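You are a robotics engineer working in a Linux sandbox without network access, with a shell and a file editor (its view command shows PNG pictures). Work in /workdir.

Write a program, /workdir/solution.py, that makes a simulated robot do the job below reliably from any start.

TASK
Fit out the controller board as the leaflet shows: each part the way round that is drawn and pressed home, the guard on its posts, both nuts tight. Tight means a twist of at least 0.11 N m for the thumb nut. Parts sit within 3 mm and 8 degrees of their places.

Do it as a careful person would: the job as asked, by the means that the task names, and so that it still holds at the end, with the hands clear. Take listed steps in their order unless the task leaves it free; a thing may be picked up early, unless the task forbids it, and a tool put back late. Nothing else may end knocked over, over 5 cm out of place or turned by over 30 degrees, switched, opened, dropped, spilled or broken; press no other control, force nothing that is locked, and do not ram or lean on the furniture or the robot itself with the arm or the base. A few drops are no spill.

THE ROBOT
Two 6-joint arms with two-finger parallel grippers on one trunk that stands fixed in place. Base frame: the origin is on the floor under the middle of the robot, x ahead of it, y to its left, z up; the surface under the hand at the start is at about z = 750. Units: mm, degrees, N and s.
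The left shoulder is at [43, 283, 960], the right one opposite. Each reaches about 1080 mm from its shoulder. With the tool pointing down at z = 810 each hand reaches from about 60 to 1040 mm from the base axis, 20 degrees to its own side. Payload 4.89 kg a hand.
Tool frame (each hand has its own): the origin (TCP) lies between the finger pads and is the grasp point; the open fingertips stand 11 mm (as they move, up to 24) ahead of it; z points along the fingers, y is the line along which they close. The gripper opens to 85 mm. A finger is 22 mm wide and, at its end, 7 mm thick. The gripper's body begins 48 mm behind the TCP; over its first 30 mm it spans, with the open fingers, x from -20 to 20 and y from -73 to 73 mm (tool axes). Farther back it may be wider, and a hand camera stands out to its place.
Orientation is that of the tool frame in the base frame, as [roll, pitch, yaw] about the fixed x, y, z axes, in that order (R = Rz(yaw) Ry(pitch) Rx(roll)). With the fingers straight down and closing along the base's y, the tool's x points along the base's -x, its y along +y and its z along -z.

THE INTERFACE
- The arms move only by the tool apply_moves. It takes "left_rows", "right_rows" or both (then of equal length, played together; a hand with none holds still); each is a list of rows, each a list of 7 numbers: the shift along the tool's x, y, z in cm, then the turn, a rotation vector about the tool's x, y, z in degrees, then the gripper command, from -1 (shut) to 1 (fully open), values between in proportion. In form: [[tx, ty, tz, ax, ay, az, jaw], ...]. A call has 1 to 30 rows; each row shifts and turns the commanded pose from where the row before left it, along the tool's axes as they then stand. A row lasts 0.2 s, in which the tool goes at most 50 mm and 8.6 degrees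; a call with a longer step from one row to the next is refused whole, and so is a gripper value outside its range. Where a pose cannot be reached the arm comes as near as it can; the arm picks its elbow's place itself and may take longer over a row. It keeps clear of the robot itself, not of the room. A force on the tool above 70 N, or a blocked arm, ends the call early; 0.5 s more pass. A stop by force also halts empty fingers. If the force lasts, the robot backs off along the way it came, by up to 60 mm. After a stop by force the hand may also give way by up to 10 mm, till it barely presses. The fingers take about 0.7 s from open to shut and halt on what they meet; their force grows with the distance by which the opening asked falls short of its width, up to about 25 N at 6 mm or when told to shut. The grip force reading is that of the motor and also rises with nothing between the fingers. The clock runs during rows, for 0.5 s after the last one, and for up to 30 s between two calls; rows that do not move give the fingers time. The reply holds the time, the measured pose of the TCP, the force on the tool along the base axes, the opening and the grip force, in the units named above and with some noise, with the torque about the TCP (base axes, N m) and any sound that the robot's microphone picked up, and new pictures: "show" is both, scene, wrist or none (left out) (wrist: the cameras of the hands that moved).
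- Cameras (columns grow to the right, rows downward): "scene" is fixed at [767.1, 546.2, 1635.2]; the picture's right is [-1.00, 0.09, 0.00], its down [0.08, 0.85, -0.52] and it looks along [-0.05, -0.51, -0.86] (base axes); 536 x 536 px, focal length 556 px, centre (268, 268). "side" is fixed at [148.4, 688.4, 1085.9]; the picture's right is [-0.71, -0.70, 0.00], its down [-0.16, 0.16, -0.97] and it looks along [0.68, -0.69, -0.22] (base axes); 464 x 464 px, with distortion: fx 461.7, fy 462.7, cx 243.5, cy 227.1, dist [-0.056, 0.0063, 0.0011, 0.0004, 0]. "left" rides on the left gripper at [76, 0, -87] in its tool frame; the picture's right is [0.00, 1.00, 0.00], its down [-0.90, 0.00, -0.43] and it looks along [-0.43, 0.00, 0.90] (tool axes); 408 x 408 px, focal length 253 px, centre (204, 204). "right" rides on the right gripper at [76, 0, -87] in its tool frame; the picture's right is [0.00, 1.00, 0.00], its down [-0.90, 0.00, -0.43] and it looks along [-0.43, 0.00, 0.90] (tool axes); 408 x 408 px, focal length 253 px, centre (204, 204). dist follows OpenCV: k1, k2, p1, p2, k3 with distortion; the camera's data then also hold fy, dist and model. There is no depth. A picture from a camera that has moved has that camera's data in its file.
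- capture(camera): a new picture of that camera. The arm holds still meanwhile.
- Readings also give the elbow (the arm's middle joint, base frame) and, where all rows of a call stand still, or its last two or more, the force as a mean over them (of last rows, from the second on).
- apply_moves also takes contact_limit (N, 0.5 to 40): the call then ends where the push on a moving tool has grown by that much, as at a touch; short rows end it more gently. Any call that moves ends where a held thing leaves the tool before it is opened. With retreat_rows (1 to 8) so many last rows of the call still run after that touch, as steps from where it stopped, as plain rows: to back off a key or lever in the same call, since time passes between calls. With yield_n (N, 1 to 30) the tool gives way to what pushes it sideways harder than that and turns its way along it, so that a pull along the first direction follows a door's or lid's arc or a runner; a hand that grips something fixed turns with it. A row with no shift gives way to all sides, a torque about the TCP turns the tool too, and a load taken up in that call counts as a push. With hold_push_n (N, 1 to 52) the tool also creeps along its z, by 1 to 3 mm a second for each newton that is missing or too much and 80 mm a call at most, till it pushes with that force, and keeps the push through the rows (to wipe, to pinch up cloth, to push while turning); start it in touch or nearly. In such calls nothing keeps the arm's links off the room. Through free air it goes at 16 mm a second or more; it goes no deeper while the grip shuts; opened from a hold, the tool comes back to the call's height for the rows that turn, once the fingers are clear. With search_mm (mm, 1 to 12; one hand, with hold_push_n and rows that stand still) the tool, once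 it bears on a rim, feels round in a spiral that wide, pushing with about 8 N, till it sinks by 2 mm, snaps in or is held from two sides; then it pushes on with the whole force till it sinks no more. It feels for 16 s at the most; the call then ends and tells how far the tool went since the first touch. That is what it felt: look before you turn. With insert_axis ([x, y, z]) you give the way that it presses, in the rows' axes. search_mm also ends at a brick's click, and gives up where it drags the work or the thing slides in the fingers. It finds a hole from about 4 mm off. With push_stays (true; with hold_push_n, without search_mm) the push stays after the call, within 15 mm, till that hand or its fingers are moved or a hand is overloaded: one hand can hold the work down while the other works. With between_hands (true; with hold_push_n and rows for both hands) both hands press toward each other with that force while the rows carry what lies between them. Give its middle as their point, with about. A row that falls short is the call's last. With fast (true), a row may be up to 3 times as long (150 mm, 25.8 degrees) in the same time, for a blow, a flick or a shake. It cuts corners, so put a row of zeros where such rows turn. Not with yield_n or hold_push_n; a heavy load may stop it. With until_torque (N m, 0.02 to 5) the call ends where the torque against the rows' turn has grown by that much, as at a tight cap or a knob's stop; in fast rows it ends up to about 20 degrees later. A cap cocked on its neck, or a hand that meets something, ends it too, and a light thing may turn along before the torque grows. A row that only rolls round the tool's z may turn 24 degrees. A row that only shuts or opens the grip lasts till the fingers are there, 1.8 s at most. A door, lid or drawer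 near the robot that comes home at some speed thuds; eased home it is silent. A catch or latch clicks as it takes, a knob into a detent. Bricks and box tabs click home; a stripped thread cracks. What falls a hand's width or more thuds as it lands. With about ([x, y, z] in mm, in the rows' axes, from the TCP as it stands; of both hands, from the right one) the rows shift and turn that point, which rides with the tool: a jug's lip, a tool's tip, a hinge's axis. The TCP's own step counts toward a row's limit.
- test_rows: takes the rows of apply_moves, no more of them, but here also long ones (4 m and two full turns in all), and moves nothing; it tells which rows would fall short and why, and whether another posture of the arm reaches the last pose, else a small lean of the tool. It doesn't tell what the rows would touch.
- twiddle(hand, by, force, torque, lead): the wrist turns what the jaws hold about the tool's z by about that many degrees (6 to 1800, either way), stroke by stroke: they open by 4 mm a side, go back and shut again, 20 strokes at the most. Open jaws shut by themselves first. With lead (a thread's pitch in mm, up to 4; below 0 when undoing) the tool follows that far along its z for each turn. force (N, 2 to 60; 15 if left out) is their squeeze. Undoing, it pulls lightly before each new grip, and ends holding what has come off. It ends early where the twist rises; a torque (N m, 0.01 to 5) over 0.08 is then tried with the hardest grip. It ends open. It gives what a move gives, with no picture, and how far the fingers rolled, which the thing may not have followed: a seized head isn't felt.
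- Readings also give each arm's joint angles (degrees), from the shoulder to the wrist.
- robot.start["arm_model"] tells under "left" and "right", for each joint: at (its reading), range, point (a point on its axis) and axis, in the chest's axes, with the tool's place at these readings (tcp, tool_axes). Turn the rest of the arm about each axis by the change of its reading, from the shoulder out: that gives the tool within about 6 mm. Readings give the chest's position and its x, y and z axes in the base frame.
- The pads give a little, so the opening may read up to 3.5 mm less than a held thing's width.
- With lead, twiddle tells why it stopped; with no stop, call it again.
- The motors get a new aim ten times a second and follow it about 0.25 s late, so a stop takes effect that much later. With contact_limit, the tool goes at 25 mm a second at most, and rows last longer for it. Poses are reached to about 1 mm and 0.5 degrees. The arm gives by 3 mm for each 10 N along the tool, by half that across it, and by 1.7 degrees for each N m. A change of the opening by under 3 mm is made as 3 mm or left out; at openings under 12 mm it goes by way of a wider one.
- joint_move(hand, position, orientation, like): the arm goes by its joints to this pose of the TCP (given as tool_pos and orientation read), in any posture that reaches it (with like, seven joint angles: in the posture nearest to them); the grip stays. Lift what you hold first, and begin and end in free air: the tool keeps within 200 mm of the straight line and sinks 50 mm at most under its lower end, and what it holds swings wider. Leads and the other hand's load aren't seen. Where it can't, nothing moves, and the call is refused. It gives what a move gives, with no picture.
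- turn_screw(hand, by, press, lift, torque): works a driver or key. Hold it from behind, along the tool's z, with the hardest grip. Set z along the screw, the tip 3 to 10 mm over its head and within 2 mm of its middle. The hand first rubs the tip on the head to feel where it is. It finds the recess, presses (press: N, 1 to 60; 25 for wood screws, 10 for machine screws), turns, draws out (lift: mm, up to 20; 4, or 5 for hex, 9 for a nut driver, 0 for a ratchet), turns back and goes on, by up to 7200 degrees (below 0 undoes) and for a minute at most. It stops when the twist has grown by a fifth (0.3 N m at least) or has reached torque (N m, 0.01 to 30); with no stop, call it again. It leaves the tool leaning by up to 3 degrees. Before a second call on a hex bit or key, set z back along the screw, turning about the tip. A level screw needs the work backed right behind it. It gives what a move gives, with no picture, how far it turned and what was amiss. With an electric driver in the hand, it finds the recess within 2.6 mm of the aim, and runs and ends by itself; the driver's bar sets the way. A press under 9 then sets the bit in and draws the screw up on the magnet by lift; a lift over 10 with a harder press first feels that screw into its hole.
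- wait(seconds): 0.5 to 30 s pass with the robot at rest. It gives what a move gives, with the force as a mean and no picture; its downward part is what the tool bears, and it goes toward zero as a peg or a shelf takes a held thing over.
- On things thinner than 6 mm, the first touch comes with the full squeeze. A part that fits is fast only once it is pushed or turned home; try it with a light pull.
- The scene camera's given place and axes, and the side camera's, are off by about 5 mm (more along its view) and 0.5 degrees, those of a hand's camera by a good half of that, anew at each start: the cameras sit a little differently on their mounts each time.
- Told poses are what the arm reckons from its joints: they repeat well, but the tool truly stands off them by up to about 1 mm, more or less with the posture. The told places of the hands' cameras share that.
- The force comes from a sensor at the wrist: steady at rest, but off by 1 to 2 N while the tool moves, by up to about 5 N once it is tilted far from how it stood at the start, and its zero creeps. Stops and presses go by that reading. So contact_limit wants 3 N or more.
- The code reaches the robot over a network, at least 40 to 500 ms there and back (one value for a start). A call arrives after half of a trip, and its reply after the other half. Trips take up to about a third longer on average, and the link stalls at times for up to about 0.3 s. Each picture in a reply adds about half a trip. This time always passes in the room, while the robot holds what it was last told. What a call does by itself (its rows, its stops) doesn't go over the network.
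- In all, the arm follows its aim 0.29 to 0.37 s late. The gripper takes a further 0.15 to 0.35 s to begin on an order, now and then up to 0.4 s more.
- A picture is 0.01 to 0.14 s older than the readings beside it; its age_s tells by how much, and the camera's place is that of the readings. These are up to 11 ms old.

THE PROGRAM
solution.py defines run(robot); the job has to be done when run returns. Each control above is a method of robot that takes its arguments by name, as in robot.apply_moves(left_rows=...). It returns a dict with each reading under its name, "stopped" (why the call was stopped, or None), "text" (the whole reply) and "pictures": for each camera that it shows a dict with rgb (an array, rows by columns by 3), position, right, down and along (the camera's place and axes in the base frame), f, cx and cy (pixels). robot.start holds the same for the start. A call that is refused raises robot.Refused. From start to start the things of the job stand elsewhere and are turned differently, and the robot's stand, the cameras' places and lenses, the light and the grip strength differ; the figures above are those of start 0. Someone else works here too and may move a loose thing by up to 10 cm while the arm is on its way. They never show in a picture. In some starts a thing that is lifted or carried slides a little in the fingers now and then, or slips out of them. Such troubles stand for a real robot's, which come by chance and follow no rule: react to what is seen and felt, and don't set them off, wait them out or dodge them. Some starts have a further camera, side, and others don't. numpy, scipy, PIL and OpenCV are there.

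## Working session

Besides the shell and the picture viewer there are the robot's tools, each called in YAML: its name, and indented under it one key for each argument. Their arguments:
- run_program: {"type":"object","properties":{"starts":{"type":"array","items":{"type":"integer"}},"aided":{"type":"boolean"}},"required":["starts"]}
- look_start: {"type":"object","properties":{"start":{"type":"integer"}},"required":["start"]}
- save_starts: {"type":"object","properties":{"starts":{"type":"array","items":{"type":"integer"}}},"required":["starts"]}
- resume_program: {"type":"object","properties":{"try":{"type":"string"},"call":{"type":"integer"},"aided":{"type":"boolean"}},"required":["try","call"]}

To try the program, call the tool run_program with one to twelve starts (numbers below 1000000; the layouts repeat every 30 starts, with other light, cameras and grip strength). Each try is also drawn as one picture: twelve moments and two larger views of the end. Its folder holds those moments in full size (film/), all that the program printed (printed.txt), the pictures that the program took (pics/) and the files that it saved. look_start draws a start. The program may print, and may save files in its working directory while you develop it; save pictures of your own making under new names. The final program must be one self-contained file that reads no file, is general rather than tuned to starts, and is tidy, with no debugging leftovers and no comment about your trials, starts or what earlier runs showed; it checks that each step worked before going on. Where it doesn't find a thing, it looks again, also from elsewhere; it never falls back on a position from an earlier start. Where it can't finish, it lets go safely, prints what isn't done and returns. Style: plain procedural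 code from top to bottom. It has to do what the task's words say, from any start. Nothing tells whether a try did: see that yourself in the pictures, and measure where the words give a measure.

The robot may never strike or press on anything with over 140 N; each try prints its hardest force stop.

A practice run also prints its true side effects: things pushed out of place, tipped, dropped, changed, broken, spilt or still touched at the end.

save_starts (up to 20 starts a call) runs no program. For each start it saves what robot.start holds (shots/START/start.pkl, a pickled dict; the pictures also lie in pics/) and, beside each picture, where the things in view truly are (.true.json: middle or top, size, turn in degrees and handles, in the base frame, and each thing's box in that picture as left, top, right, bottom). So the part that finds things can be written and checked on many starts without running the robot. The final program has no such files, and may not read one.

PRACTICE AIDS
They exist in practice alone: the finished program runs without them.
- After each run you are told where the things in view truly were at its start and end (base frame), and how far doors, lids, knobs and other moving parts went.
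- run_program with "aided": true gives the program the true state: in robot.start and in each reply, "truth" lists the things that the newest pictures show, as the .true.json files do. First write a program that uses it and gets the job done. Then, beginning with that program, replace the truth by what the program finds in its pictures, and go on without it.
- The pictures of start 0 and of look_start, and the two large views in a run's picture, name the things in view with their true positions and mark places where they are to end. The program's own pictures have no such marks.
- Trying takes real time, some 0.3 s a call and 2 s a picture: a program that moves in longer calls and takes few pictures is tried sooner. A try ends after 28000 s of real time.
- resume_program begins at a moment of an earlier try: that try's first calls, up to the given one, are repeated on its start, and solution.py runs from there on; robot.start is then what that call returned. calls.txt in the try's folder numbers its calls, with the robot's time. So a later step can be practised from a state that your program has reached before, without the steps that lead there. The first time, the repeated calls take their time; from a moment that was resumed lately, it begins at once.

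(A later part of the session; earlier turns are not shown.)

```bash
cd /workdir; cat dev/p4_motion.py; cat dev/p5_find.py
```

```text
# ---------- Moving the hands


class Setback(Exception):
    """A step did not work out."""


def tool(hand):
    return read_pose(S.last, hand)


def opening(hand):
    return S.last[hand + "_width"]


def move(hand, path=(), jaw=None, still=1, show=None, **options):
    """Takes a hand through these poses and lets it settle. Gives the reason of a stop, if there was one."""
    S.jaw[hand] = float(np.clip(S.jaw[hand] if jaw is None else jaw, 0, 85))
    T, rows = tool(hand), []
    for U in path:
        step, T = inv(T) @ U, U
        rows.append([*step[:3, 3] / 10, *np.degrees(rotvec(step[:3, :3]))])
    rows = [[*map(float, row), S.jaw[hand] / 42.5 - 1] for row in rows + [[0] * 6] * still]
    for i in range(0, len(rows), 30):
        if show and i + 30 >= len(rows):
            options["show"] = show
        S.last = S.robot.apply_moves(**{hand + "_rows": rows[i:i + 30]}, **options)
        S.snaps += any(words.startswith("heard") and "snap" in words for words in S.last["text"].splitlines())
        if S.last["stopped"]:
            break
    return S.last["stopped"]


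def slide(hand, goal, step=10, **options):
    """Goes straight to the goal by steps of this length."""
    return move(hand, line(hand, tool(hand), goal, step, 6), **options)


def creep(hand, goal, limit):
    """Goes straight to the goal by ever shorter steps. Says whether it met that much force on the way."""
    start, left = tool(hand), [0.0]
    distance = np.linalg.norm(goal[:3, 3] - start[:3, 3])
    while left[-1] < distance:
        left.append(left[-1] + np.clip(left[-1] / 6, 1.1, 4))
    path = [shifted(goal, (start - goal)[:3, 3] * rest / left[-1]) for rest in left[-2::-1]]
    return bool(move(hand, path, contact_limit=limit))


def home_in(hand, goal, point):
    """Meets a near pose closely, as judged at this point of the tool. The arm ignores tiny steps, so each try comes from further up."""
    for _ in range(3):
        above = shifted(goal, 2.5 * EZ)
        move(hand, line(hand, tool(hand), above, 5, 3) + [above, goal])
        if np.linalg.norm((carry(tool(hand), point) - carry(goal, point))[:2]) < 0.4:
            return


def backed(T, distance):
    """A tool pose drawn back along its fingers."""
    return shifted(T, -distance * T[:3, 2])


def lying(*leave_out):
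    """The parts that are in neither hand."""
    return [part for part in S.parts if not any(part is other for other in (*leave_out, *S.held.values()))]


def hand_boxes(hand, T):
    """The hand at T with what it holds, as boxes."""
    own = blocks(hand_spans(max(opening(hand), S.jaw[hand]), min(opening(hand), 85 if S.held[hand] else S.jaw[hand])), T)
    part = S.held[hand]
    return own if part is None else np.vstack([own, blocks(S.shape[part.kind].spans, T @ part.in_hand)])


def room(*leave_out):
    """All that stands on the table, as boxes: the kit, the leaflet, the parts, and the unknown ground behind, except where a part lies."""
    beyond = blocks(BEYOND, S.K)
    for part in lying():
        beyond = beyond[gaps(beyond, boxes_of(part)[:1], 0)[:, 0] > 8]
    boxes = [blocks(S.kit.spans, S.K), blocks(S.leaflet.spans, S.K @ S.leaflet_pose), beyond]
    return np.vstack(boxes + [boxes_of(part) for part in lying(*leave_out)])


def around(hand):
    """All that this hand has to keep clear of."""
    return np.vstack([room(), hand_boxes(OTHER[hand], tool(OTHER[hand]))])


def clearance(hand, path, obstacles):
    """How near the hand comes to the obstacles along these poses (below 0 also where the arm cannot reach)."""
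    here = tool(hand)
    if not all(reachable(hand, T, 6, 176) or np.abs((T - here) @ np.diag([200, 200, 200, 1])).max() < 21 for T in path):
        return -99
    return gaps(spread(hand_boxes(hand, np.eye(4)), np.array(path)).reshape(-1, 15), obstacles, 13).min()


def route(hand, A, B, obstacles, heights=(0, 70, 100, 140, 190)):
    """A free way from A to B: straight if it can be, else up, across and down. None if there is none."""
    tight = [min(6, clearance(hand, [T], obstacles) - 1) for T in (A, B)]
    for height in heights if min(tight) > -4 else ():
        for lean in range(3 if height else 1):
            rises = [max(0, S.K[2, 3] + height - T[2, 3]) * bool(height) for T in (A, B)]
            a, b = [shifted(T, rise * (EZ, EZ - 0.6 * EX, -T[:3, 2])[lean]) for T, rise in zip((A, B), rises)]
            legs = [(A, a, tight[0]), (a, b, 12 if any(rises) else min(tight)), (b, B, tight[1])]
            legs = [leg for leg in legs if not np.allclose(leg[0], leg[1])]
            if all(clearance(hand, line(hand, T, U, 10, 5), obstacles) > margin for T, U, margin in legs):
                return [V for T, U, margin in legs for V in line(hand, T, U, 45 if margin > 5 else 20) + [U]][:-1]
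    return None


def detour(hand, A, B, obstacles):
    """A free way from A to B through a pose of ease over the kit, feeling out a way up from either end. None if there is none."""
    hub, dice, halves = pose([S.K[0, 3] - 130, S.K[1, 3] / 2 + SIDE[hand] * 120, 930], DOWN), np.random.default_rng(int(S.last["time"])), []
    for T in (A, B):
        for attempt in range(40):
            via = nudged(T, T[:3, 3], min(attempt / 8, 1) * dice.normal([-15, 10 * SIDE[hand], 35, 0, 0, 0], [20, 20, 15, 0.15, 0.15, 0.3]))
            first = route(hand, T, via, obstacles, [0])
            second = None if first is None else route(hand, via, hub, obstacles, [0, 100, 170])
            if second is not None:
                halves.append([T, *first, via, *second])
                break
    return halves[0][1:] + [hub] + halves[1][::-1] if len(halves) == 2 else None


def travel(hand, goal, jaw=None, show=None):
    """Brings a hand to the goal through free air. Its fingers go to the new opening where they have room for that."""
    jaw = S.jaw[hand] = S.jaw[hand] if jaw is None else jaw
    obstacles = around(hand)
    if abs(opening(hand) - jaw) > 5 and not S.held[hand]:
        if clearance(hand, [tool(hand)], obstacles) < 3:
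            S.jaw[hand] = opening(hand)
            withdraw(hand, 25)
            S.jaw[hand] = jaw
        if opening(hand) > jaw and clearance(hand, [goal], obstacles) < 7:
            move(hand, still=2)
    path = route(hand, tool(hand), goal, obstacles)
    path = detour(hand, tool(hand), goal, obstacles) if path is None else path
    if path is None:
        raise Setback(f"the {hand} hand finds no free way")
    stop = move(hand, path, show=show)
    if stop:
        raise Setback(f"the {hand} hand was stopped: {stop}")
    if np.linalg.norm(tool(hand)[:3, 3] - goal[:3, 3]) > 6:
        raise Setback(f"the {hand} hand fell short")


def withdraw(hand, distance):
    """Draws a hand back along its fingers, as far as the arm's reach allows."""
    while distance > 15 and not reachable(hand, backed(tool(hand), distance), 9, 180):
        distance -= 5
    slide(hand, backed(tool(hand), distance), 8)


def rest(hand, work=None):
    """Takes a hand to wait on its own side, well away from the other one and from the pose at which that is going to work."""
    side = SIDE[hand]
    spots = [400 + side * S.K[1, 3] / 2, side * tool(OTHER[hand])[1, 3] + 250]
    if work is not None:
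        spots += [side * work[1, 3] + 300, side * backed(work, 280)[1, 3] + 170]
    goal = pose([S.K[0, 3] - 190, side * max(spots), 950], DOWN)
    off = tool(hand)[:3, 3] - goal[:3, 3]
    if max(abs(off[0]), abs(off[2]), -side * off[1]) > 10:
        travel(hand, goal)


def snap(hand):
    """The hand camera's present view, with the fingers and the other hand masked."""
    if hand not in S.last["pictures"]:
        S.last = {**S.last, **S.robot.capture(camera=hand)}
    view = make_view(S.last["pictures"][hand], tool(hand) @ S.mount[hand], S.gain[hand])
    view.tool = tool(hand)
    return paint(view, [(fingers(opening(h)), tool(h)) for h in HANDS])


def viewpoint(hand, goal, pivot):
    """The goal pose, leaned back about the pivot and raised as far as reach and room demand, with a cost for that."""
    obstacles = around(hand)
    for rise, lean in sorted(((r, a) for r in range(0, 61, 12) for a in range(0, 41, 5)), key=sum):
        T = shifted(nudged(goal, pivot, np.r_[0, 0, 0, lean_axis(hand, pivot) * np.radians(lean)]), rise * EZ)
        if reachable(hand, T, 22) and clearance(hand, [T], obstacles) > 10:
            return rise + lean, T
    return 150, None


def look(hand, poses):
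    """Views from these poses, as far as the hand gets there."""
    views = []
    for T in poses:
        if T is not None:
            travel(hand, T, show="wrist")
            views.append(snap(hand))
    return views


def camera_over(hand, place, yaw, offset):
    """The upright tool pose, turned by yaw on the kit, that puts the camera at this offset from a place."""
    R = S.K[:3, :3] @ turn(EZ, yaw)
    return pose(place + R @ offset - R @ DOWN @ S.mount[hand][:3, 3], R @ DOWN)


def with_kit(view, parts=()):
    """A copy of the view that expects the kit, the leaflet and these parts."""
    return paint(view, [(S.kit, S.K), (S.leaflet, S.K @ S.leaflet_pose)] + [(S.shape[part.kind], part.T) for part in parts])
# ---------- Finding the kit and the parts


def camera_pose(picture):
    return pose(picture["position"], np.column_stack([picture[name] for name in ("right", "down", "along")]))


def start(robot):
    S.robot, S.last = robot, robot.start  # The robot and its last reply.
    S.K, S.parts, S.lost = None, [], True  # The kit's pose, the parts that were found, and whether they need looking for.
    S.jaw, S.held = dict.fromkeys(HANDS, 85.0), dict.fromkeys(HANDS)  # Each hand's opening as ordered, and the part in it.
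    S.snaps, S.unloaded = 0, 0.0  # The snaps heard since a press began, and the force reading before it.
    S.told_mount = inv(tool("left")) @ camera_pose(S.last["pictures"]["left"])
    S.mount, S.gain = dict.fromkeys(HANDS, S.told_mount), dict.fromkeys(HANDS, 1)  # Each camera's seat on its tool, and its colour gains.
    prepare()


def overlook():
    """The kit's rough pose as a hand's camera finds it from high above. None if neither does."""
    for hand in HANDS:
        slide(hand, pose([*tool(hand)[:2, 3] * 0.9, 1050], DOWN), 45)
    for hand in HANDS:
        slide(OTHER[hand], pose([550, -SIDE[hand] * 400, 1050], DOWN), 45)
        slide(hand, pose([680, SIDE[hand] * 120, 1100], DOWN), 45, show="wrist")
        K = find_kit(snap(hand))
        if K is not None:
            return K
    return None


def calibrate_hand(hand, height):
    """Looks at the board from all round, to learn how this hand's camera sits and just where the kit is. Says whether it saw the board."""
    rest(OTHER[hand])
    poses = []
    for yaw, x, y, tilt in ((140, 0, 40, 0), (75, 0, 20, 0), (20, 0, 0, 25), (0, -30, 0, 0), (-75, 0, -20, 0), (-140, 0, -40, 0)):
        place = carry(S.K, [x, y, 0])
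        poses.append(viewpoint(hand, pose(place + height * EZ, S.K[:3, :3] @ turn(EZ, yaw) @ turn(EY, -tilt) @ DOWN), place)[1])
    views = look(hand, poses)
    K, shares = calibrate(hand, views, S.K)
    note("calibrated", hand, K[:3, 3], (inv(S.told_mount) @ S.mount[hand])[:3, 3], shares)
    if len(views) < 3 or np.median(shares) < 0.2:
        S.mount[hand] = S.told_mount
        return False
    S.K = K
    S.gain[hand] = white_balance([with_kit(view) for view in views])
    return True


def get_bearings():
    """Finds the kit in the overview, or else with the hands' cameras, and calibrates both of them on its board."""
    picture = S.last["pictures"]["scene"]
    S.K, uncalibrated = find_kit(make_view(picture, camera_pose(picture))), list(HANDS)
    for height in (95, 120, 145, 105):
        if S.K is None or height > 95:
            K = overlook()
            S.K = S.K if K is None else K
        while S.K is not None and uncalibrated and calibrate_hand(uncalibrated[-1], height):
            uncalibrated.pop()
        if not uncalibrated:
            return
    raise Setback("the board was not found")


def follow_kit(views, place, shape):
    """Brings the pose of the kit, and of all that lies on it, into line with what these views show round a place."""
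    held = [(S.shape[part.kind], tool(hand) @ part.in_hand) for hand, part in S.held.items() if part]
    views = [paint(with_kit(view, lying()), held) for view in views]
    stiff, local = stiffness(np.eye(3), (3, 3, 1), (0.02, 0.02, 0.15)), carry(inv(S.K), place)
    for reach, bar in ((4, 0.18), (12, 0.26)):
        voted = vote(views, shape, S.K, np.vstack([lattice(reach, 0.8) + z * EZ for z in range(-2, 3)]), 3 * reach + 2)
        near, far = refine(views, shape, S.K, (5, 4, 3, 2.5, 2, 1.5), stiff), refine(views, shape, voted, (3, 2.5, 2, 1.5), stiff)
        K, share = far if far[1] > 1.1 * near[1] else near
        if share < 0.24 or np.linalg.norm(carry(K, local) - place) > 1.5: note("kit", carry(K, local) - place, np.degrees(rotvec(K[:3, :3] @ S.K[:3, :3].T)), round(share, 2))
        if share > bar:
            level = turn(EZ, np.degrees(rotvec(K[:3, :3])[2]))
            K = pose(carry(K, local) - level @ local, level)
            for part in lying():
                part.T = K @ inv(S.K) @ part.T
            S.K = K
            return True
    return False


def survey(thorough):
    """Flies over the kit and finds all parts that are not yet fitted. A thorough survey goes further out, and lower."""
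    S.tag = "survey"
    views = []
    for hand in HANDS:
        rest(OTHER[hand])
        move(hand, jaw=85)
        rows = range(-440, 481, 57) if thorough else range(-340, 381, 80)
        places = [carry(S.K, [(-90, 30)[i % 2] if thorough else -35, y, 0]) for i, y in enumerate(rows)]
        places = [place for place in places if (place[1] > 20) == (hand == "left")][::SIDE[hand]]
        offset = [-30, 0, 165 if thorough else 200]
        views += look(hand, [viewpoint(hand, camera_over(hand, place, -90 * SIDE[hand], offset), place)[1] for place in places])
    S.parts, S.lost = [part for part in S.parts if part.fitted], False
    follow_kit(sorted(views, key=lambda view: np.linalg.norm((view.camera - S.K)[:3, 3]))[:3], S.K[:3, 3], S.kit)
    seen = find_leaflet(views)
    S.leaflet_pose = S.leaflet_pose if seen is None else seen
    note("leaflet", seen is not None and seen[:3, 3])
    for part in detect([with_kit(view, S.parts) for view in views], unfitted()):
        part.fitted, part.tries = False, 0
        S.parts.append(part)
    note("surveyed", "missing", len(ORDER) - len(S.parts), [(part.kind, middle_of(part).round().tolist(), round(float(part.score), 2)) for part in S.parts if not part.fitted])
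    save_state("state" if len(unfitted()) == len(ORDER) else "later")


def inspect(part):
    """Measures from close by how a loose part lies, and its neighbours with it."""
    S.tag = "inspect " + part.kind
    place, options = middle_of(part), []
    hand = "left" if place[1] > 20 else "right"
    rest(OTHER[hand], pose(place, DOWN))
    S.jaw[hand] = 85
    for yaw, cost in ((-90 * SIDE[hand], 0), (0, 5), (90 * SIDE[hand], 10), (150, 15), (-150, 15)):
        if not options or min(option[0] for option in options) > cost + 15:
            spots = [viewpoint(hand, camera_over(hand, place, yaw, offset), place) for offset in ((-10, 50, 122), (-10, -50, 122), (-85, 0, 122))]
            options.append((cost + sum(spot[0] for spot in spots), [spot[1] for spot in spots]))
    views = look(hand, min(options, key=lambda option: option[0])[1])
    if len(views) < 2:
        raise Setback(f"the {part.kind} cannot be seen from close by")
    follow_kit(views, place, S.kit)
    for other in lying(part):
        if not other.fitted and np.linalg.norm(middle_of(other) - place) < 60 + S.shape[other.kind].radius:
            fit = polish([with_kit(view, lying(other)) for view in views], other.kind, other.T)
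            if fit.score > 0.55:
                other.T = fit.T
    views = [with_kit(view, lying(part)) for view in views]
    fit = search(views, part.kind, middle_of(part), guesses=[part.T])
    if fit.score < 0.65:
        fit = max([fit] + [search(views, part.kind, place) for place in likely_places(views, part.kind, 2)], key=lambda fit: fit.score)
    note("inspect", part.kind, hand, middle_of(fit), "moved", middle_of(fit) - middle_of(part), round(apart(part.kind, fit.T, part.T), 1), "tilt", round(angle(fit.T[:3, 2], EZ), 1), "score", round(fit.score, 2), round(fit.share, 2), truth_near(middle_of(fit)))
    remember(views, fit)
    if fit.score < 0.45:
        forget(part)
        raise Setback(f"the {part.kind} is not where it was")
    part.T = fit.T


def forget(part):
    """Drops a part from what is known, so that it is looked for again."""
    S.parts, S.lost = [other for other in S.parts if other is not part], True


def glance(view, part, T, shifts, give):
    """The part's fit in one view, near T: across the line of sight it is free, along it and in its turns it gives but little."""
    shape = S.shape[part.kind]
    sight = axes(carry(T, shape.middle) - view.camera[:3, 3], view.tool[:3, 1])
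    view = with_kit(view, lying(part))
    U = vote([view], shape, T, shifts @ sight.T)
    fit = rate([view], part.kind, *refine([view], shape, U, (3, 2.5, 2, 1.5), stiffness(sight, (2, 2, 0.1), (give, 0.2, 0.2))))
    fit.off = np.linalg.norm(middle_of(fit) - carry(T, shape.middle))
    note("glance", part.kind, (middle_of(fit) - carry(T, shape.middle)) @ view.tool[:3, :3], round(apart(part.kind, fit.T, T), 1), "score", round(fit.score, 2), round(fit.share, 2))
    remember([view], fit)
    return fit


def shows_in_place(views, part):
    """Whether a fitted part can be made out where it should be."""
    views = [with_kit(view, lying(part)) for view in views]
    fit = rate(views, part.kind, *refine(views, S.shape[part.kind], part.T, (2.5, 2, 1.5), stiffness(np.eye(3), (1, 1, 0.3), (0.3, 0.3, 1))))
    note("review", part.kind, round(fit.score, 2))
    return fit.score > 0.1
```

```bash
cd /workdir; ls runs | tail -14; cat dev/hooks.py dev/r_full.py dev/build.sh dev/sim.py; grep -n -i "display" runs/018_start75/log.txt | head -40
```

```text
017_start73
017_start74
018_start75
018_start76
018_start86
018_start87
018_start88
018_start89
018_start91
018_start92
018_start93
018_start94
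018_start95
018_start97
import os, traceback, time, pickle
_LOG = open('log.txt', 'a'); _N = [0]
np.set_printoptions(precision=2, suppress=True, linewidth=200)
def note(*a):
    print('%7.1f' % S.last.get('time', 0), *a, file=_LOG, flush=True)
_snap = snap
def snap(hand):
    v = _snap(hand); _N[0] += 1; v.n = _N[0]
    ok, png = cv2.imencode('.png', v.rgb)
    with open('views.pkl', 'ab') as f:
        pickle.dump(dict(n=v.n, png=png, f=v.f, hand=hand, tools={h: tool(h) for h in HANDS}, widths={h: opening(h) for h in HANDS}, mount=S.mount[hand], gain=S.gain[hand], K=getattr(S, 'K', None), time=S.last['time'], tag=getattr(S, 'tag', '')), f)
    return v
def save_state(name='state'):
    pickle.dump({k: getattr(S, k) for k in ('K', 'mount', 'told_mount', 'parts', 'held', 'jaw', 'gain', 'leaflet_pose')}, open(name + '.pkl', 'wb'))
def remember(views, fit):
    with open('fits.pkl', 'ab') as f:
        pickle.dump(dict(ns=[v.n for v in views], kind=fit.kind, T=fit.T, score=fit.score, share=fit.share, tag=getattr(S, 'tag', ''), time=S.last['time'], parts=[(p.kind, p.T) for p in lying()]), f)
def sounds():
    return ' | '.join(l for l in S.last['text'].split('\n') if any(w in l.lower() for w in ('sound', 'click', 'thud', 'heard')))
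def truth_near(p):
    T = S.last.get('truth') or []
    T = T.get('things', []) if isinstance(T, dict) else T
    T = [t for t in T if 'centre' in t]
    if not T: return None
    t = min(T, key=lambda t: np.linalg.norm(np.array(t['centre']) - p))
    return t['name'], t['centre'], t.get('yaw'), t.get('tilt')
CAP = 3200
def test_error(kind): return np.zeros(3)
class Logged:
    def __init__(self, robot):
        self.robot, self.start, self.Refused, self.n, self.f = robot, robot.start, robot.Refused, 0, open('moves.txt', 'a')
    def __getattr__(self, name):
        def call(**k):
            if S.last.get('time', 0) - self.start.get('time', 0) > CAP: raise KeyboardInterrupt
            c0 = time.process_time() - getattr(self, 'c', 0) if 'c' in vars(self) else 0
            try: r = getattr(self.robot, name)(**k)
            except self.Refused as e:
                print('REFUSED', name, e, file=self.f, flush=True); raise
            self.n += 1; self.c = time.process_time()
            h = k.get('hand') or k.get('camera') or ('left' if 'left_rows' in k else 'right')
            rows = k.get(h + '_rows', [])
            extra = [l for l in r['text'].split('\n') if not l.startswith(('left', 'right', 'chest', 'time'))]
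            print(self.n, r.get('time'), 'cpu %.1f' % c0, name[:7], h, len(rows), {a: b for a, b in k.items() if 'rows' not in a and a != 'hand'} or '', r.get(h + '_tool_pos'), r.get(h + '_orientation'), r.get(h + '_wrist_force'), r.get(h + '_width'), ' | '.join(extra)[:400], file=self.f, flush=True)
            if any('heard' in l for l in extra) or (r.get('stopped') and 'contact_limit' not in k): note('      >>', name, ' | '.join(extra)[:300])
            return r
        return call
def run(robot):
    try:
        start(Logged(robot))
        pickle.dump(robot.start.get('truth'), open('truth.pkl', 'wb'))
        S.tag = 'cal'
        get_bearings()
        failed = []
        for kind in ORDER:
            note('=====', kind, 'call', S.robot.n)
            save_state('at%d' % S.robot.n)
            try:
                fit_next(kind)
            except Setback:
                note('FAILED', kind); failed.append(kind)
                recover(0)
            except Exception:
                note(traceback.format_exc()); failed.append(kind + '!')
                recover(0)
        recover(0)
        save_state('end')
        print(review())
        print('failed', failed)
    except KeyboardInterrupt: note('CAPPED'); print('CAPPED'); save_state('end')
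    except Exception: note(traceback.format_exc()); print(traceback.format_exc()[-300:])
cd /workdir/dev; for f in geo swatch p2_models p3_vision p4_motion p5_find p6_plan p7_job "$@"; do [ -f $f.py ] && { cat $f.py; echo; echo; }; done > ../solution.py
"""Kinematic stand-in: perfect vision and contacts, to test plans and routes."""
exec(open('dev/lib.py').read())
import traceback, copy
VERB=int(os.environ.get('V','0'))
LOG=[]
def note(*a):
    LOG.append(' '.join(map(str,a)))
    if VERB>1 or VERB and a[0] in('SETBACK','STAGING','NUDGE','=====','plan','take','put down','DETOUR'): print('%6.0f'%S.last['time'],*a,flush=True)
def remember(*a): pass
def save_state(*a): pass
def truth_near(p): return ''
def test_error(kind): return np.zeros(3)
class Fake:
    class Refused(Exception): pass
    def __init__(s):
        s.T={h:pose([S.K[0,3]-190,SIDE[h]*400+S.K[1,3]/2,950],DOWN) for h in HANDS};s.w=dict.fromkeys(HANDS,85.);s.t=0;s.stop=dict.fromkeys(HANDS,0.)
    def reply(s):
        r=dict(time=s.t,stopped=None,text='',pictures={})
        for h in HANDS:
            r.update({h+'_tool_pos':s.T[h][:3,3].copy(),h+'_orientation':Rotation.from_matrix(s.T[h][:3,:3]).as_euler('xyz',degrees=True),h+'_width':s.w[h],h+'_wrist_force':np.zeros(3),h+'_gripper_force':30})
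        return r
    def apply_moves(s,**k):
        for h in HANDS:
            for row in k.get(h+'_rows',[]):
                assert np.linalg.norm(row[:3])<=5.001 and -1<=row[6]<=1,row
                assert np.linalg.norm(row[3:6])<=8.61 or (np.linalg.norm(row[3:5])<1e-3 and abs(row[5])<=24),row
                s.T[h]=s.T[h]@pose(np.array(row[:3])*10,spin(np.radians(row[3:6])));s.t+=.2
                s.w[h]=max((row[6]+1)*42.5,s.stop[h])
                if s.w[h]>s.stop[h]+2: s.stop[h]=0
                if not reachable(h,s.T[h],0,180): note('SETBACK','UNREACHABLE ROW',h,s.T[h][:3,3],joints(h,s.T[h]),getattr(S,'tag',''))
        s.t+=.9
        return s.reply()
    def joint_move(s,hand,position,orientation,like=None):
        s.T[hand]=pose(position,Rotation.from_euler('xyz',orientation,degrees=True).as_matrix());s.t+=4;note('SETBACK','JOINTMOVE');return s.reply()
    def twiddle(s,**k):
        s.t+=170;return {**s.reply(),'stopped':'torque'}
def snap(hand): return SimpleNamespace(tool=tool(hand),camera=tool(hand)@S.mount[hand])
def with_kit(v,parts=()): return v
def follow_kit(*a): return True
def wrong_way_round(*a): return False
_fl=find_leaflet
def find_leaflet(views): return _fl(views) if hasattr(views[0],'rgb') else None
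def _fit(kind,T): return SimpleNamespace(kind=kind,T=T,score=1.,share=.4,off=0.)
def polish(views,kind,T): return _fit(kind,T)
def search(views,kind,place,reach=9,guesses=()): return _fit(kind,guesses[0])
def glance(view,part,T,*a): return _fit(part.kind,T)
def detect(views,wanted): return [p for p in ALL if not p.fitted]
_grasp=grasp
def grasp(hand,part,T,way,extra,deeper=0):
    S.robot.stop[hand]=0;slide(hand,backed(T@way.grip,22),5);S.robot.w[hand]=way.width+extra
    _m=globals()['move']
    def m(h,path=(),jaw=None,**k):
        if jaw is not None and jaw<way.width: S.robot.stop[h]=way.width
        return _m(h,path,jaw,**k)
    globals()['move']=m
    try: _grasp(hand,part,T,way,extra)
    finally: globals()['move']=_m
def bear(hand,force,floor):
    slide(hand,shifted(tool(hand),(floor+3-tool(hand)[2,3])*EZ),3);S.snaps=int(np.random.rand()<.5 or force>25)
def play(run,state='state',K=None,kinds=ORDER):
    global ALL
    load_state(run,state);LOG.clear();np.random.seed(0)
    if K is not None:
        K=pose([*K,754])
        for p in S.parts: p.T=K@inv(S.K)@p.T
        S.K=K
    ALL=list(S.parts);S.lost=False;S.snaps=0;S.held=dict.fromkeys(HANDS);S.jaw=dict.fromkeys(HANDS,85.)
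    S.robot=Fake();S.last=S.robot.reply();failed=[];t0=time.process_time()
    todo=list(ORDER)
    for p in S.parts:
        if p.fitted: todo.remove(p.kind)
    for kind in todo:
        if kind not in kinds or not any(p.kind==kind and not p.fitted for p in ALL): continue
        note('=====',kind)
        try:
            fit_next(kind)
        except Setback:
            failed.append(kind);S.held=dict.fromkeys(HANDS);S.robot.__init__();S.last=S.robot.reply()
        except Exception as e:
            failed.append(kind+'!'+str(e)[:50]);VERB and traceback.print_exc();S.held=dict.fromkeys(HANDS);S.robot.__init__();S.last=S.robot.reply()
    tr={}
    for l in LOG:
        if l.startswith(('SETBACK','STAGING','NUDGE')):
            k=' '.join(l.split()[:3]) if not l.startswith('SETBACK') else l[8:70];tr[k]=tr.get(k,0)+1
    print(run,S.K[:2,3].round(),'parts',len(ALL),'t %.0f cpu %.0f'%(S.last['time'],time.process_time()-t0),'FAILED' if failed else 'ok',failed or '',tr or '',flush=True)
if __name__=='__main__':
    kinds=os.environ.get('KINDS','').split(',') if os.environ.get('KINDS') else ORDER
    for a in sys.argv[1:]:
        a=a.replace('runs/','').split(':')
        play(a[0],a[1] if len(a)>1 and a[1] else 'state',eval(a[2]) if len(a)>2 else None,kinds)
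5:   85.2 surveyed missing 0 [('guard', [766.0, -325.0, 769.0], 1.07), ('red fuse', [769.0, -288.0, 757.0], 1.1), ('nut', [673.0, -84.0, 760.0], 1.06), ('blue fuse', [841.0, -378.0, 756.0], 1.04), ('relay', [784.0, -238.0, 762.0], 0.9), ('processor', [656.0, 63.0, 761.0], 0.9), ('plug', [662.0, 173.0, 760.0], 0.89), ('plug', [711.0, 257.0, 760.0], 0.89), ('relay', [659.0, -378.0, 761.0], 0.83), ('knob', [655.0, -260.0, 762.0], 0.79), ('plug', [661.0, 281.0, 758.0], 0.76), ('driver', [700.0, 181.0, 761.0], 0.75), ('driver', [672.0, 218.0, 762.0], 0.73), ('display', [854.0, 273.0, 759.0], 0.74), ('nut', [646.0, -2.0, 758.0], 0.57), ('driver', [639.0, 123.0, 758.0], 0.49)]
71:  434.1 ===== display call 148
72:  443.2 inspect display left [853.81 279.29 756.91] moved [ 0.37  5.67 -1.22] 8.8 tilt 0.0 score 1.08 0.31 ('display module', [854.0, 279.0, 757.0], 90.0, 0)
73:  443.2 plan display left 27.8 10 [ 0.  0. -1.] [ 0.    0.   -0.97] 20.5
74:  455.8 glance display [-0.01 -0.09 -0.  ] 0.0 score 0.7 0.16
76:  473.6 glance display [-0.25  0.04 -0.18] 0.2 score 0.59 0.21
86:  488.7 IN display [ 0.42 -0.19  1.3 ]
87:  493.8 glance display [-0.14 -0.21 -0.08] 0.0 score 0.37 0.14
88:  493.8 SEATED display ('display module', [731.0, -39.0, 779.0], -90.0, 0) wanted [731.64 -38.64 777.12]
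381: 2099.3 review display 0.47
```

```bash
cd /workdir; sed -n 70,90p runs/018_start75/log.txt; awk '$2>=473 && $2<=495' runs/018_start75/moves.txt | cut -c1-330; for r in runs/018_* runs/017_*; do echo $r; grep -E "IN display|SEATED display|FINISHED display" $r/log.txt; done
```

```text
  434.1 SEATED driver ('driver module', [777.0, -63.0, 782.0], -90.0, 1) wanted [777.09 -62.43 781.19]
  434.1 ===== display call 148
  443.2 inspect display left [853.81 279.29 756.91] moved [ 0.37  5.67 -1.22] 8.8 tilt 0.0 score 1.08 0.31 ('display module', [854.0, 279.0, 757.0], 90.0, 0)
  443.2 plan display left 27.8 10 [ 0.  0. -1.] [ 0.    0.   -0.97] 20.5
  455.8 glance display [-0.01 -0.09 -0.  ] 0.0 score 0.7 0.16
  464.7 shut 28.1 27.8 37.3 [-0.7, 0.0, -0.5]
  473.6 glance display [-0.25  0.04 -0.18] 0.2 score 0.59 0.21
  476.1 homed (0, 0) [0.02 0.01 8.  ] [ 0.31 -0.23  0.1 ] 20.0
  477.4    bear 6.2:2
  478.7    bear 4.8:7
  479.9    bear 3.8:9
  481.1    bear 2.5:13
  482.7    bear 1.4:14
  482.7       >> apply_moves heard: snap
  483.9    bear 1.3:18*
  485.1    bear 1.3:19*
  488.7 IN display [ 0.42 -0.19  1.3 ]
  493.8 glance display [-0.14 -0.21 -0.08] 0.0 score 0.37 0.14
  493.8 SEATED display ('display module', [731.0, -39.0, 779.0], -90.0, 0) wanted [731.64 -38.64 777.12]
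  493.8 ===== processor call 172
  501.4 inspect processor left [657.02  62.46 761.15] moved [ 0.   -0.11 -0.11] 1.3 tilt 0.0 score 1.18 0.26 ('processor module', [657.0, 62.0, 761.0], -178.0, 0)
158 473.6 cpu 0.1 apply_m left 29 {'show': 'wrist'} [730.5, -38.5, 810.1] [-179.7, 0.0, 0.1] [-0.8, -0.3, -1.1] 28.1 
159 476.1 cpu 0.8 apply_m left 4  [730.8, -38.5, 806.6] [-179.7, 0.0, 0.1] [-0.8, -0.1, -0.9] 28.1 
160 477.4 cpu 0.0 apply_m left 2  [730.8, -38.6, 804.8] [-179.8, -0.1, 0.1] [-0.5, -0.5, 1.4] 28.1 
161 478.7 cpu 0.0 apply_m left 2  [731.0, -38.7, 803.4] [-179.9, 0.1, 0.1] [-1.3, 0.1, 5.7] 28.1 
162 479.9 cpu 0.0 apply_m left 2  [731.2, -38.5, 802.4] [180.0, 0.3, 0.1] [-2.1, 0.7, 8.1] 28.1 
163 481.1 cpu 0.0 apply_m left 2  [731.2, -38.4, 801.1] [180.0, 0.3, 0.1] [-4.1, 1.6, 12.1] 28.1 
164 482.7 cpu 0.0 apply_m left 2  [731.2, -38.6, 800.0] [-180.0, 0.1, 0.1] [-4.3, 1.6, 13.3] 28.1 
165 483.9 cpu 0.0 apply_m left 2  [731.2, -38.7, 799.9] [-180.0, 0.0, 0.1] [-4.6, 2.0, 17.1] 28.1 heard: snap
166 485.1 cpu 0.0 apply_m left 2  [731.2, -38.7, 799.9] [-180.0, 0.0, 0.1] [-5.1, 2.2, 18.4] 28.1 
167 486.3 cpu 0.0 apply_m left 2  [731.3, -38.7, 799.9] [-180.0, 0.0, 0.1] [-2.5, 0.9, 9.3] 28.1 
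168 487.5 cpu 0.0 apply_m left 2  [731.3, -38.7, 800.0] [-180.0, 0.1, 0.1] [-1.2, -0.1, 3.8] 28.1 
169 488.7 cpu 0.0 apply_m left 2  [731.4, -38.7, 800.0] [-180.0, 0.1, 0.1] [-0.2, -0.2, -0.1] 28.1 
170 490.1 cpu 0.0 apply_m left 1  [731.4, -38.7, 800.0] [-180.0, 0.1, 0.1] [-0.5, -0.2, -0.5] 36.0 
171 492.4 cpu 0.0 apply_m left 7  [731.2, -38.5, 844.9] [-180.0, 0.1, 0.1] [-0.8, -0.1, -1.9] 36.0 
172 493.8 cpu 0.0 apply_m left 1 {'show': 'wrist'} [731.2, -38.4, 845.0] [-180.0, 0.1, 0.1] [-0.7, -0.3, -1.9] 44.6 
runs/018_start75
  488.7 IN display [ 0.42 -0.19  1.3 ]
  493.8 SEATED display ('display module', [731.0, -39.0, 779.0], -90.0, 0) wanted [731.64 -38.64 777.12]
runs/018_start76
  437.2 IN display [ 0.63 -0.08  0.29]
  442.1 SEATED display ('display module', [731.0, 62.0, 778.0], -90.0, 2) wanted [730.64  62.68 775.7 ]
runs/018_start86
  508.9 IN display [ 0.1  -0.49  0.01]
  514.7 SEATED display ('display module', [831.0, 62.0, 777.0], -90.0, 0) wanted [830.49  62.54 777.01]
runs/018_start87
  509.8 IN display [0.3  0.29 0.1 ]
  515.8 SEATED display ('display module', [731.0, 62.0, 777.0], -90.0, 0) wanted [730.97  62.16 777.4 ]
runs/018_start88
  483.6 IN display [-0.23  0.19  0.74]
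  488.9 SEATED display ('display module', [681.0, 62.0, 778.0], -90.0, 2) wanted [680.22  61.59 777.12]
runs/018_start89
  598.9 IN display [ 0.47 -0.34 -0.39]
  603.9 SEATED display ('display module', [731.0, 12.0, 777.0], -90.0, 0) wanted [731.31  12.3  777.23]
runs/018_start91
  449.5 IN display [-0.04 -0.59  0.12]
  454.1 SEATED display ('display module', [781.0, 62.0, 777.0], -90.0, 0) wanted [781.32  62.33 776.59]
runs/018_start92
  479.2 IN display [0.08 0.19 0.36]
  484.3 SEATED display ('display module', [731.0, 63.0, 778.0], -90.0, 2) wanted [731.33  62.56 777.79]
runs/018_start93
  672.9 IN display [0.16 0.29 1.22]
  678.4 SEATED display ('display module', [631.0, -38.0, 778.0], -90.0, 1) wanted [630.64 -38.12 777.3 ]
runs/018_start94
  528.0 IN display [-0.26  0.18  1.25]
  534.0 SEATED display ('display module', [781.0, 12.0, 778.0], -90.0, 2) wanted [780.73  12.07 776.49]
runs/018_start95
  488.8 IN display [ 1.05 -0.06 -0.45]
  494.0 SEATED display ('display module', [631.0, 62.0, 778.0], -90.0, 3) wanted [631.08  62.64 776.68]
runs/018_start97
  450.3 IN display [ 0.28  0.05 -0.16]
  455.8 SEATED display ('display module', [830.0, -38.0, 777.0], -90.0, 0) wanted [830.27 -37.74 776.8 ]
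runs/017_start60
  431.6 IN display [0.1  0.03 0.04]
  436.7 SEATED display ('display module', [780.0, 112.0, 777.0], -90.0, 1) wanted [780.16 111.96 777.44]
runs/017_start62
  493.1 IN display [ 0.24 -0.1   0.22]
  498.6 SEATED display ('display module', [731.0, 62.0, 778.0], -90.0, 1) wanted [730.99  62.62 777.25]
runs/017_start63
  461.3 IN display [ 0.43  0.19 -0.25]
  467.4 SEATED display ('display module', [631.0, -38.0, 777.0], -90.0, 0) wanted [630.45 -37.54 776.68]
runs/017_start65
  443.2 IN display [ 0.08 -0.15  0.1 ]
  448.1 SEATED display ('display module', [631.0, 62.0, 777.0], -90.0, 0) wanted [629.59  62.54 776.66]
runs/017_start67
  501.3 IN display [ 0.04  0.23 -0.08]
  507.4 SEATED display ('display module', [831.0, -38.0, 777.0], -90.0, 0) wanted [831.27 -38.18 777.71]
runs/017_start68
  418.1 IN display [ 0.34 -0.17 -0.14]
  423.6 SEATED display ('display module', [831.0, 12.0, 777.0], -90.0, 0) wanted [830.93  12.44 776.84]
runs/017_start69
  548.5 IN display [ 0.46 -0.33  0.01]
  554.8 SEATED display ('display module', [731.0, 62.0, 777.0], -90.0, 0) wanted [731.02  62.8  776.69]
runs/017_start70
  478.7 IN display [-0.28 -0.08  0.1 ]
  484.5 SEATED display ('display module', [781.0, -38.0, 777.0], -90.0, 0) wanted [781.51 -37.95 776.75]
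runs/017_start71
  441.5 IN display [-0.38  0.13  0.32]
  446.6 SEATED display ('display module', [680.0, 62.0, 777.0], -90.0, 0) wanted [679.63  62.29 776.98]
runs/017_start72
  465.3 IN display [ 0.12 -0.6   1.62]
  495.1 SEATED display ('display module', [681.0, 162.0, 777.0], -90.0, 0) wanted [681.43 162.71 776.18]
runs/017_start73
  387.6 IN display [ 0.01 -0.23 -0.2 ]
  393.0 SEATED display ('display module', [631.0, 162.0, 777.0], -90.0, 0) wanted [631.11 162.47 777.41]
runs/017_start74
  431.9 IN display [-0.06 -0.4   0.09]
  436.5 SEATED display ('display module', [731.0, 12.0, 777.0], -90.0, 0) wanted [729.77  11.92 776.63]
```

```bash
cd /workdir; cat dev/p2_models.py
```

```text
def box(x, y, dx, dy, z0, z1, *kind):
    """A span about (x, y), followed by its material and, for a cylinder, "round"."""
    return (x - dx / 2, x + dx / 2, y - dy / 2, y + dy / 2, z0, z1, *kind)


def pair(x, y, *rest):
    """Two such spans, on either side of the origin."""
    return [box(x, y, *rest), box(-x, -y, *rest)]


# The leaflet's steps in their order.
ORDER = ["driver"] * 3 + ["display", "processor"] + ["plug"] * 3 + ["red fuse", "blue fuse", "relay", "relay", "knob", "guard", "nut", "nut"]
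SYMMETRIC, ROUND = ("plug", "red fuse", "blue fuse", "guard"), ("knob", "nut")
# Each part in its own frame: the way round that the leaflet draws it, with z = 0 where it meets its seat.
PARTS = {
    "driver": [box(0, 0, 20.8, 15.6, 2.4, 4, "purple"), box(3, 0, 13, 10.2, 4, 17, "metal"), box(-7.7, 0, 4.9, 5.9, 4, 8, "yellow"),
               *pair(0, 6.35, 20, 2.4, 0, 2.4, "black"), *pair(0, 6.35, 18.8, 1, -6, 0, "pins")],
    "display": [box(0, 0, 27.8, 27.8, 2.4, 4, "pcb"), box(2.1, 0, 21, 19.7, 4, 8.4, "black"), box(10.4, 0, 4.4, 19.7, 8.3, 8.5, "yellow"),
                *pair(0, 12, 10, 2.4, 0, 2.4, "black"), *pair(0, 12, 8.6, 1, -6, 0, "pins")],
    "processor": [box(0, 0, 19, 44.8, 2.4, 4, "navy"), box(0, -5, 12.3, 18, 4, 7.8, "metal"), box(0, 18.5, 8.9, 7.9, 4, 7.8, "white"),
                  *pair(7.6, 0, 2.4, 37.8, 0, 2.4, "black"), *pair(7.6, 0, 1, 36.6, -6, 0, "pins")],
    "plug": [box(0, 0, 11.8, 19.6, 0, 15.7, "plug"), *pair(0, 5, 5.8, 3.6, -7, 0, "plug"), *pair(0, 5, 5.6, 5.6, 15.7, 16.1, "metal", "round")],
    "red fuse": [box(0, 0, 18.8, 5.3, 0, 12.1, "red"), *pair(4.7, 0, 5.3, 0.7, -6.8, 0, "metal")],
    "blue fuse": [box(0, 0, 18.8, 5.3, 0, 12.1, "blue"), *pair(4.7, 0, 5.3, 0.7, -6.8, 0, "metal")],
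    "relay": [box(0, 0, 15.2, 22.4, 0, 24.6, "case"), box(0, 7.9, 15, 6.4, 24.6, 24.7, "orange"), box(0, 7.8, 10, 6, 24.7, 26.9, "orange"),
              box(0, 6, 6.2, 0.9, -8, 0, "metal"), box(0, -6, 4.6, 0.9, -8, 0, "metal")],
    "knob": [box(0, 0, 19.4, 19.4, 0.5, 15.5, "orange", "round"), box(0, 0, 6, 6, 0.3, 1, "bore", "round")],
    "nut": [box(0, 0, 19, 19, 3.3, 11.8, "brass", "round"), box(0, 0, 10, 10, 0, 3.3, "brass", "round"), box(0, 0, 5.5, 5.5, 11, 12, "bore", "round")],
    "guard": [box(0, 0, 30, 166, 0, 4, "white"), *pair(0, 72, 5.7, 5.7, 3, 4.05, "other", "round"), box(0, 0, 12, 15, 3, 4.05, "other"),
              *pair(0, 40, 12, 15, 3, 4.05, "other")],
}
# Which of its directions can point up when a part rests on a flat surface.
UPS = dict.fromkeys(PARTS, [EZ, -EZ, EX, -EX, EY, -EY])
UPS.update(driver=[EZ, -EZ, (-1, 0, 0.1), (1, 0, -0.58), (0, 1, -0.23), (0, -1, -0.23)], knob=[EZ, -EZ], nut=[EZ, -EZ], guard=[EZ],
           display=[EZ, -EZ, (0.65, 0, 1), (-0.65, 0, 1), (0, 1, 0.25), (0, -1, 0.25)])
# The colour evidence (mm2) that a part in plain view gives.
USUAL_EVIDENCE = {"driver": 700, "display": 1100, "processor": 900, "plug": 1100, "red fuse": 700, "blue fuse": 600, "relay": 1400, "knob": 800,
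                  "nut": 700, "guard": 10000}
# Where the fingers may pinch a part: the axis along which they close, the block between them, a cost.
PINCHES = {
    "driver": [(1, box(3, 0, 13, 10.2, 4, 17), 0), (0, box(3, 0, 13, 10.2, 8, 17), 2), (0, box(0, 0, 20.8, 15.6, 0, 4), 0),
               (1, box(0, 0, 20.8, 15.6, 0, 4), 0)],
    "display": [(1, box(0, 0, 27.8, 27.8, 1, 4), 0), (0, box(0, 0, 27.8, 27.8, 1, 4), 1), (1, box(2.1, 0, 21, 19.7, 4, 8.4), 1)],
    "processor": [(0, box(0, 0, 19, 44.8, 1, 4), 0), (1, box(0, 0, 19, 44.8, 2, 4), 2), (0, box(0, -5, 12.3, 18, 4, 7.8), 2)],
    "plug": [(axis, box(0, 0, 12, 20, 0, 15.7), 0) for axis in (0, 1)] + [(2, box(0, 0, 6, 14, -7, 16), 4)],
    "red fuse": [(axis, box(0, 0, 19, 5.5, 0, 12.1), 0) for axis in (0, 1)] + [(2, box(0, 0, 15, 4, -7, 12.1), 4)],
    "relay": [(axis, box(0, 0, 15.5, 22.6, 0, 24.6), 0) for axis in (0, 1)],
    "knob": [(1, box(0, 0, 4, 19.6, 0.5, 15.5), 0), (0, box(0, 0, 19.6, 4, 0.5, 15.5), 0), (2, box(0, 0, 14, 14, 0, 16), 4)],
    "nut": [(1, box(0, 0, 4, 19.4, 3.3, 11.8), 0), (0, box(0, 0, 19.4, 4, 3.3, 11.8), 0), (2, box(0, 0, 8, 8, 0, 12), 4)],
    "guard": [(0, box(0, 0, 30, 30, 0, 4), 0)],
}
PINCHES["blue fuse"] = PINCHES["red fuse"]
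# How far a part goes in, from its first touch to its seat.
LEAD = {"driver": 6, "display": 6, "processor": 6, "plug": 7, "red fuse": 7, "blue fuse": 7, "relay": 8, "knob": 10, "guard": 12, "nut": 8.7}
# Where to press on the parts that snap home.
CROWN = {"driver": (3, 0, 17), "display": (0, 0, 8.4), "processor": (0, 0, 7.8), "plug": (0, 0, 16), "red fuse": (0, 0, 12.1),
         "blue fuse": (0, 0, 12.1), "relay": (0, -5, 24.6), "knob": (0, 0, 15.5)}

# The kit's frame: on the mat under the middle of the board, x away from the robot, y to its left.
MAT_HEIGHT, SEAT, SHOULDER = 754, 21.6, 43.8
SOCKETS = {"driver": [(6, 68), (6, 28), (6, -12)], "display": [(-40, 12)], "processor": [(-40, 72)], "plug": [(50, 68), (50, 28), (50, -12)],
           "red fuse": [(-40, -28)], "blue fuse": [(-40, -55)], "relay": [(46, -86), (5, -86)]}
SOCKET_SIZE = {"driver": (25.2, 19.8), "display": (16.1, 30.7), "processor": (22.1, 43.2), "plug": (14.4, 22.4), "red fuse": (22.1, 9.3),
               "blue fuse": (22.1, 9.3), "relay": (17.3, 25.1)}
HOLDERS = {"plug": [(44, y, 18, 26) for y in (285, 230, 175)], "driver": [(-16, 285, 29, 23.7), (-16, 230, 23.7, 29), (-16, 175, 29, 23.7)],
           "display": [(-78, 270, 20, 34.5)], "processor": [(-78, 190, 47, 26)], "relay": [(42, -175, 21, 29), (-18, -175, 29, 21)],
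           "red fuse": [(-80, -175, 26, 13)], "blue fuse": [(-80, -230, 26, 13)]}
POSTS = [(6, 100), (6, -44)]
PLACES = {kind: [(x, y, SEAT) for x, y in SOCKETS[kind]] for kind in SOCKETS}
PLACES.update(knob=[(-40, -92, 22)], guard=[(6, 28, SHOULDER)], nut=[(x, y, SHOULDER + 4) for x, y in POSTS])
BOARD = [box(0, 0, 146, 236, 0, 5.2, "metal"), box(0, 0, 130, 220, 11, 12.6, "pcb"), box(-40, -92, 13, 13, 12.6, 21, "metal"),
         box(-40, -92, 6, 6, 21, 32, "metal", "round"),
         *[box(x, y, *SOCKET_SIZE[kind], 12.6, SEAT, "plug" if kind == "plug" else "black") for kind in SOCKETS for x, y in SOCKETS[kind]],
         *[box(x, y, 9, 9, 12.6, SHOULDER, "post", "round") for x, y in POSTS], *[box(x, y, 5, 5, SHOULDER, 55, "metal", "round") for x, y in POSTS]]
BENCH = [box(132, 100, 600, 1400, -30, -4, "table"), box(-368, 100, 400, 1400, -30, -4, "pad"),
         *[box(-20, 0, *size, -4, 0, "mat") for size in ((200, 618), (193, 633), (178, 640))],
         *[box(*holder, 0, 10.7, "black") for kind in HOLDERS for holder in HOLDERS[kind]],
         box(45, -275, 6, 60, 0, 12, "wood"), box(-45, -275, 6, 60, 0, 12, "wood"), *pair(76, 0, 3.3, 143, 0, 8, "wood"), *pair(0, 121.3, 89, 3.3, 0, 8, "wood")]
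GUARD_RESTS = [(-5, -275, 12), (-5, -294, 12), (12, 175, 10.7), (12, 230, 10.7), (12, -175, 10.7)]
# Ground behind the kit that is not looked at, and so is kept clear of.
BEYOND = [(150, 400, y, y + 100, -4, 60) for y in range(-700, 700, 100)] + [(105, 150, -500, -280, -4, 0)]
# The leaflet with its stand, in its own leaning frame.
LEAFLET = [(0, 200, -215, 215, -10, 330, "pad")]
```

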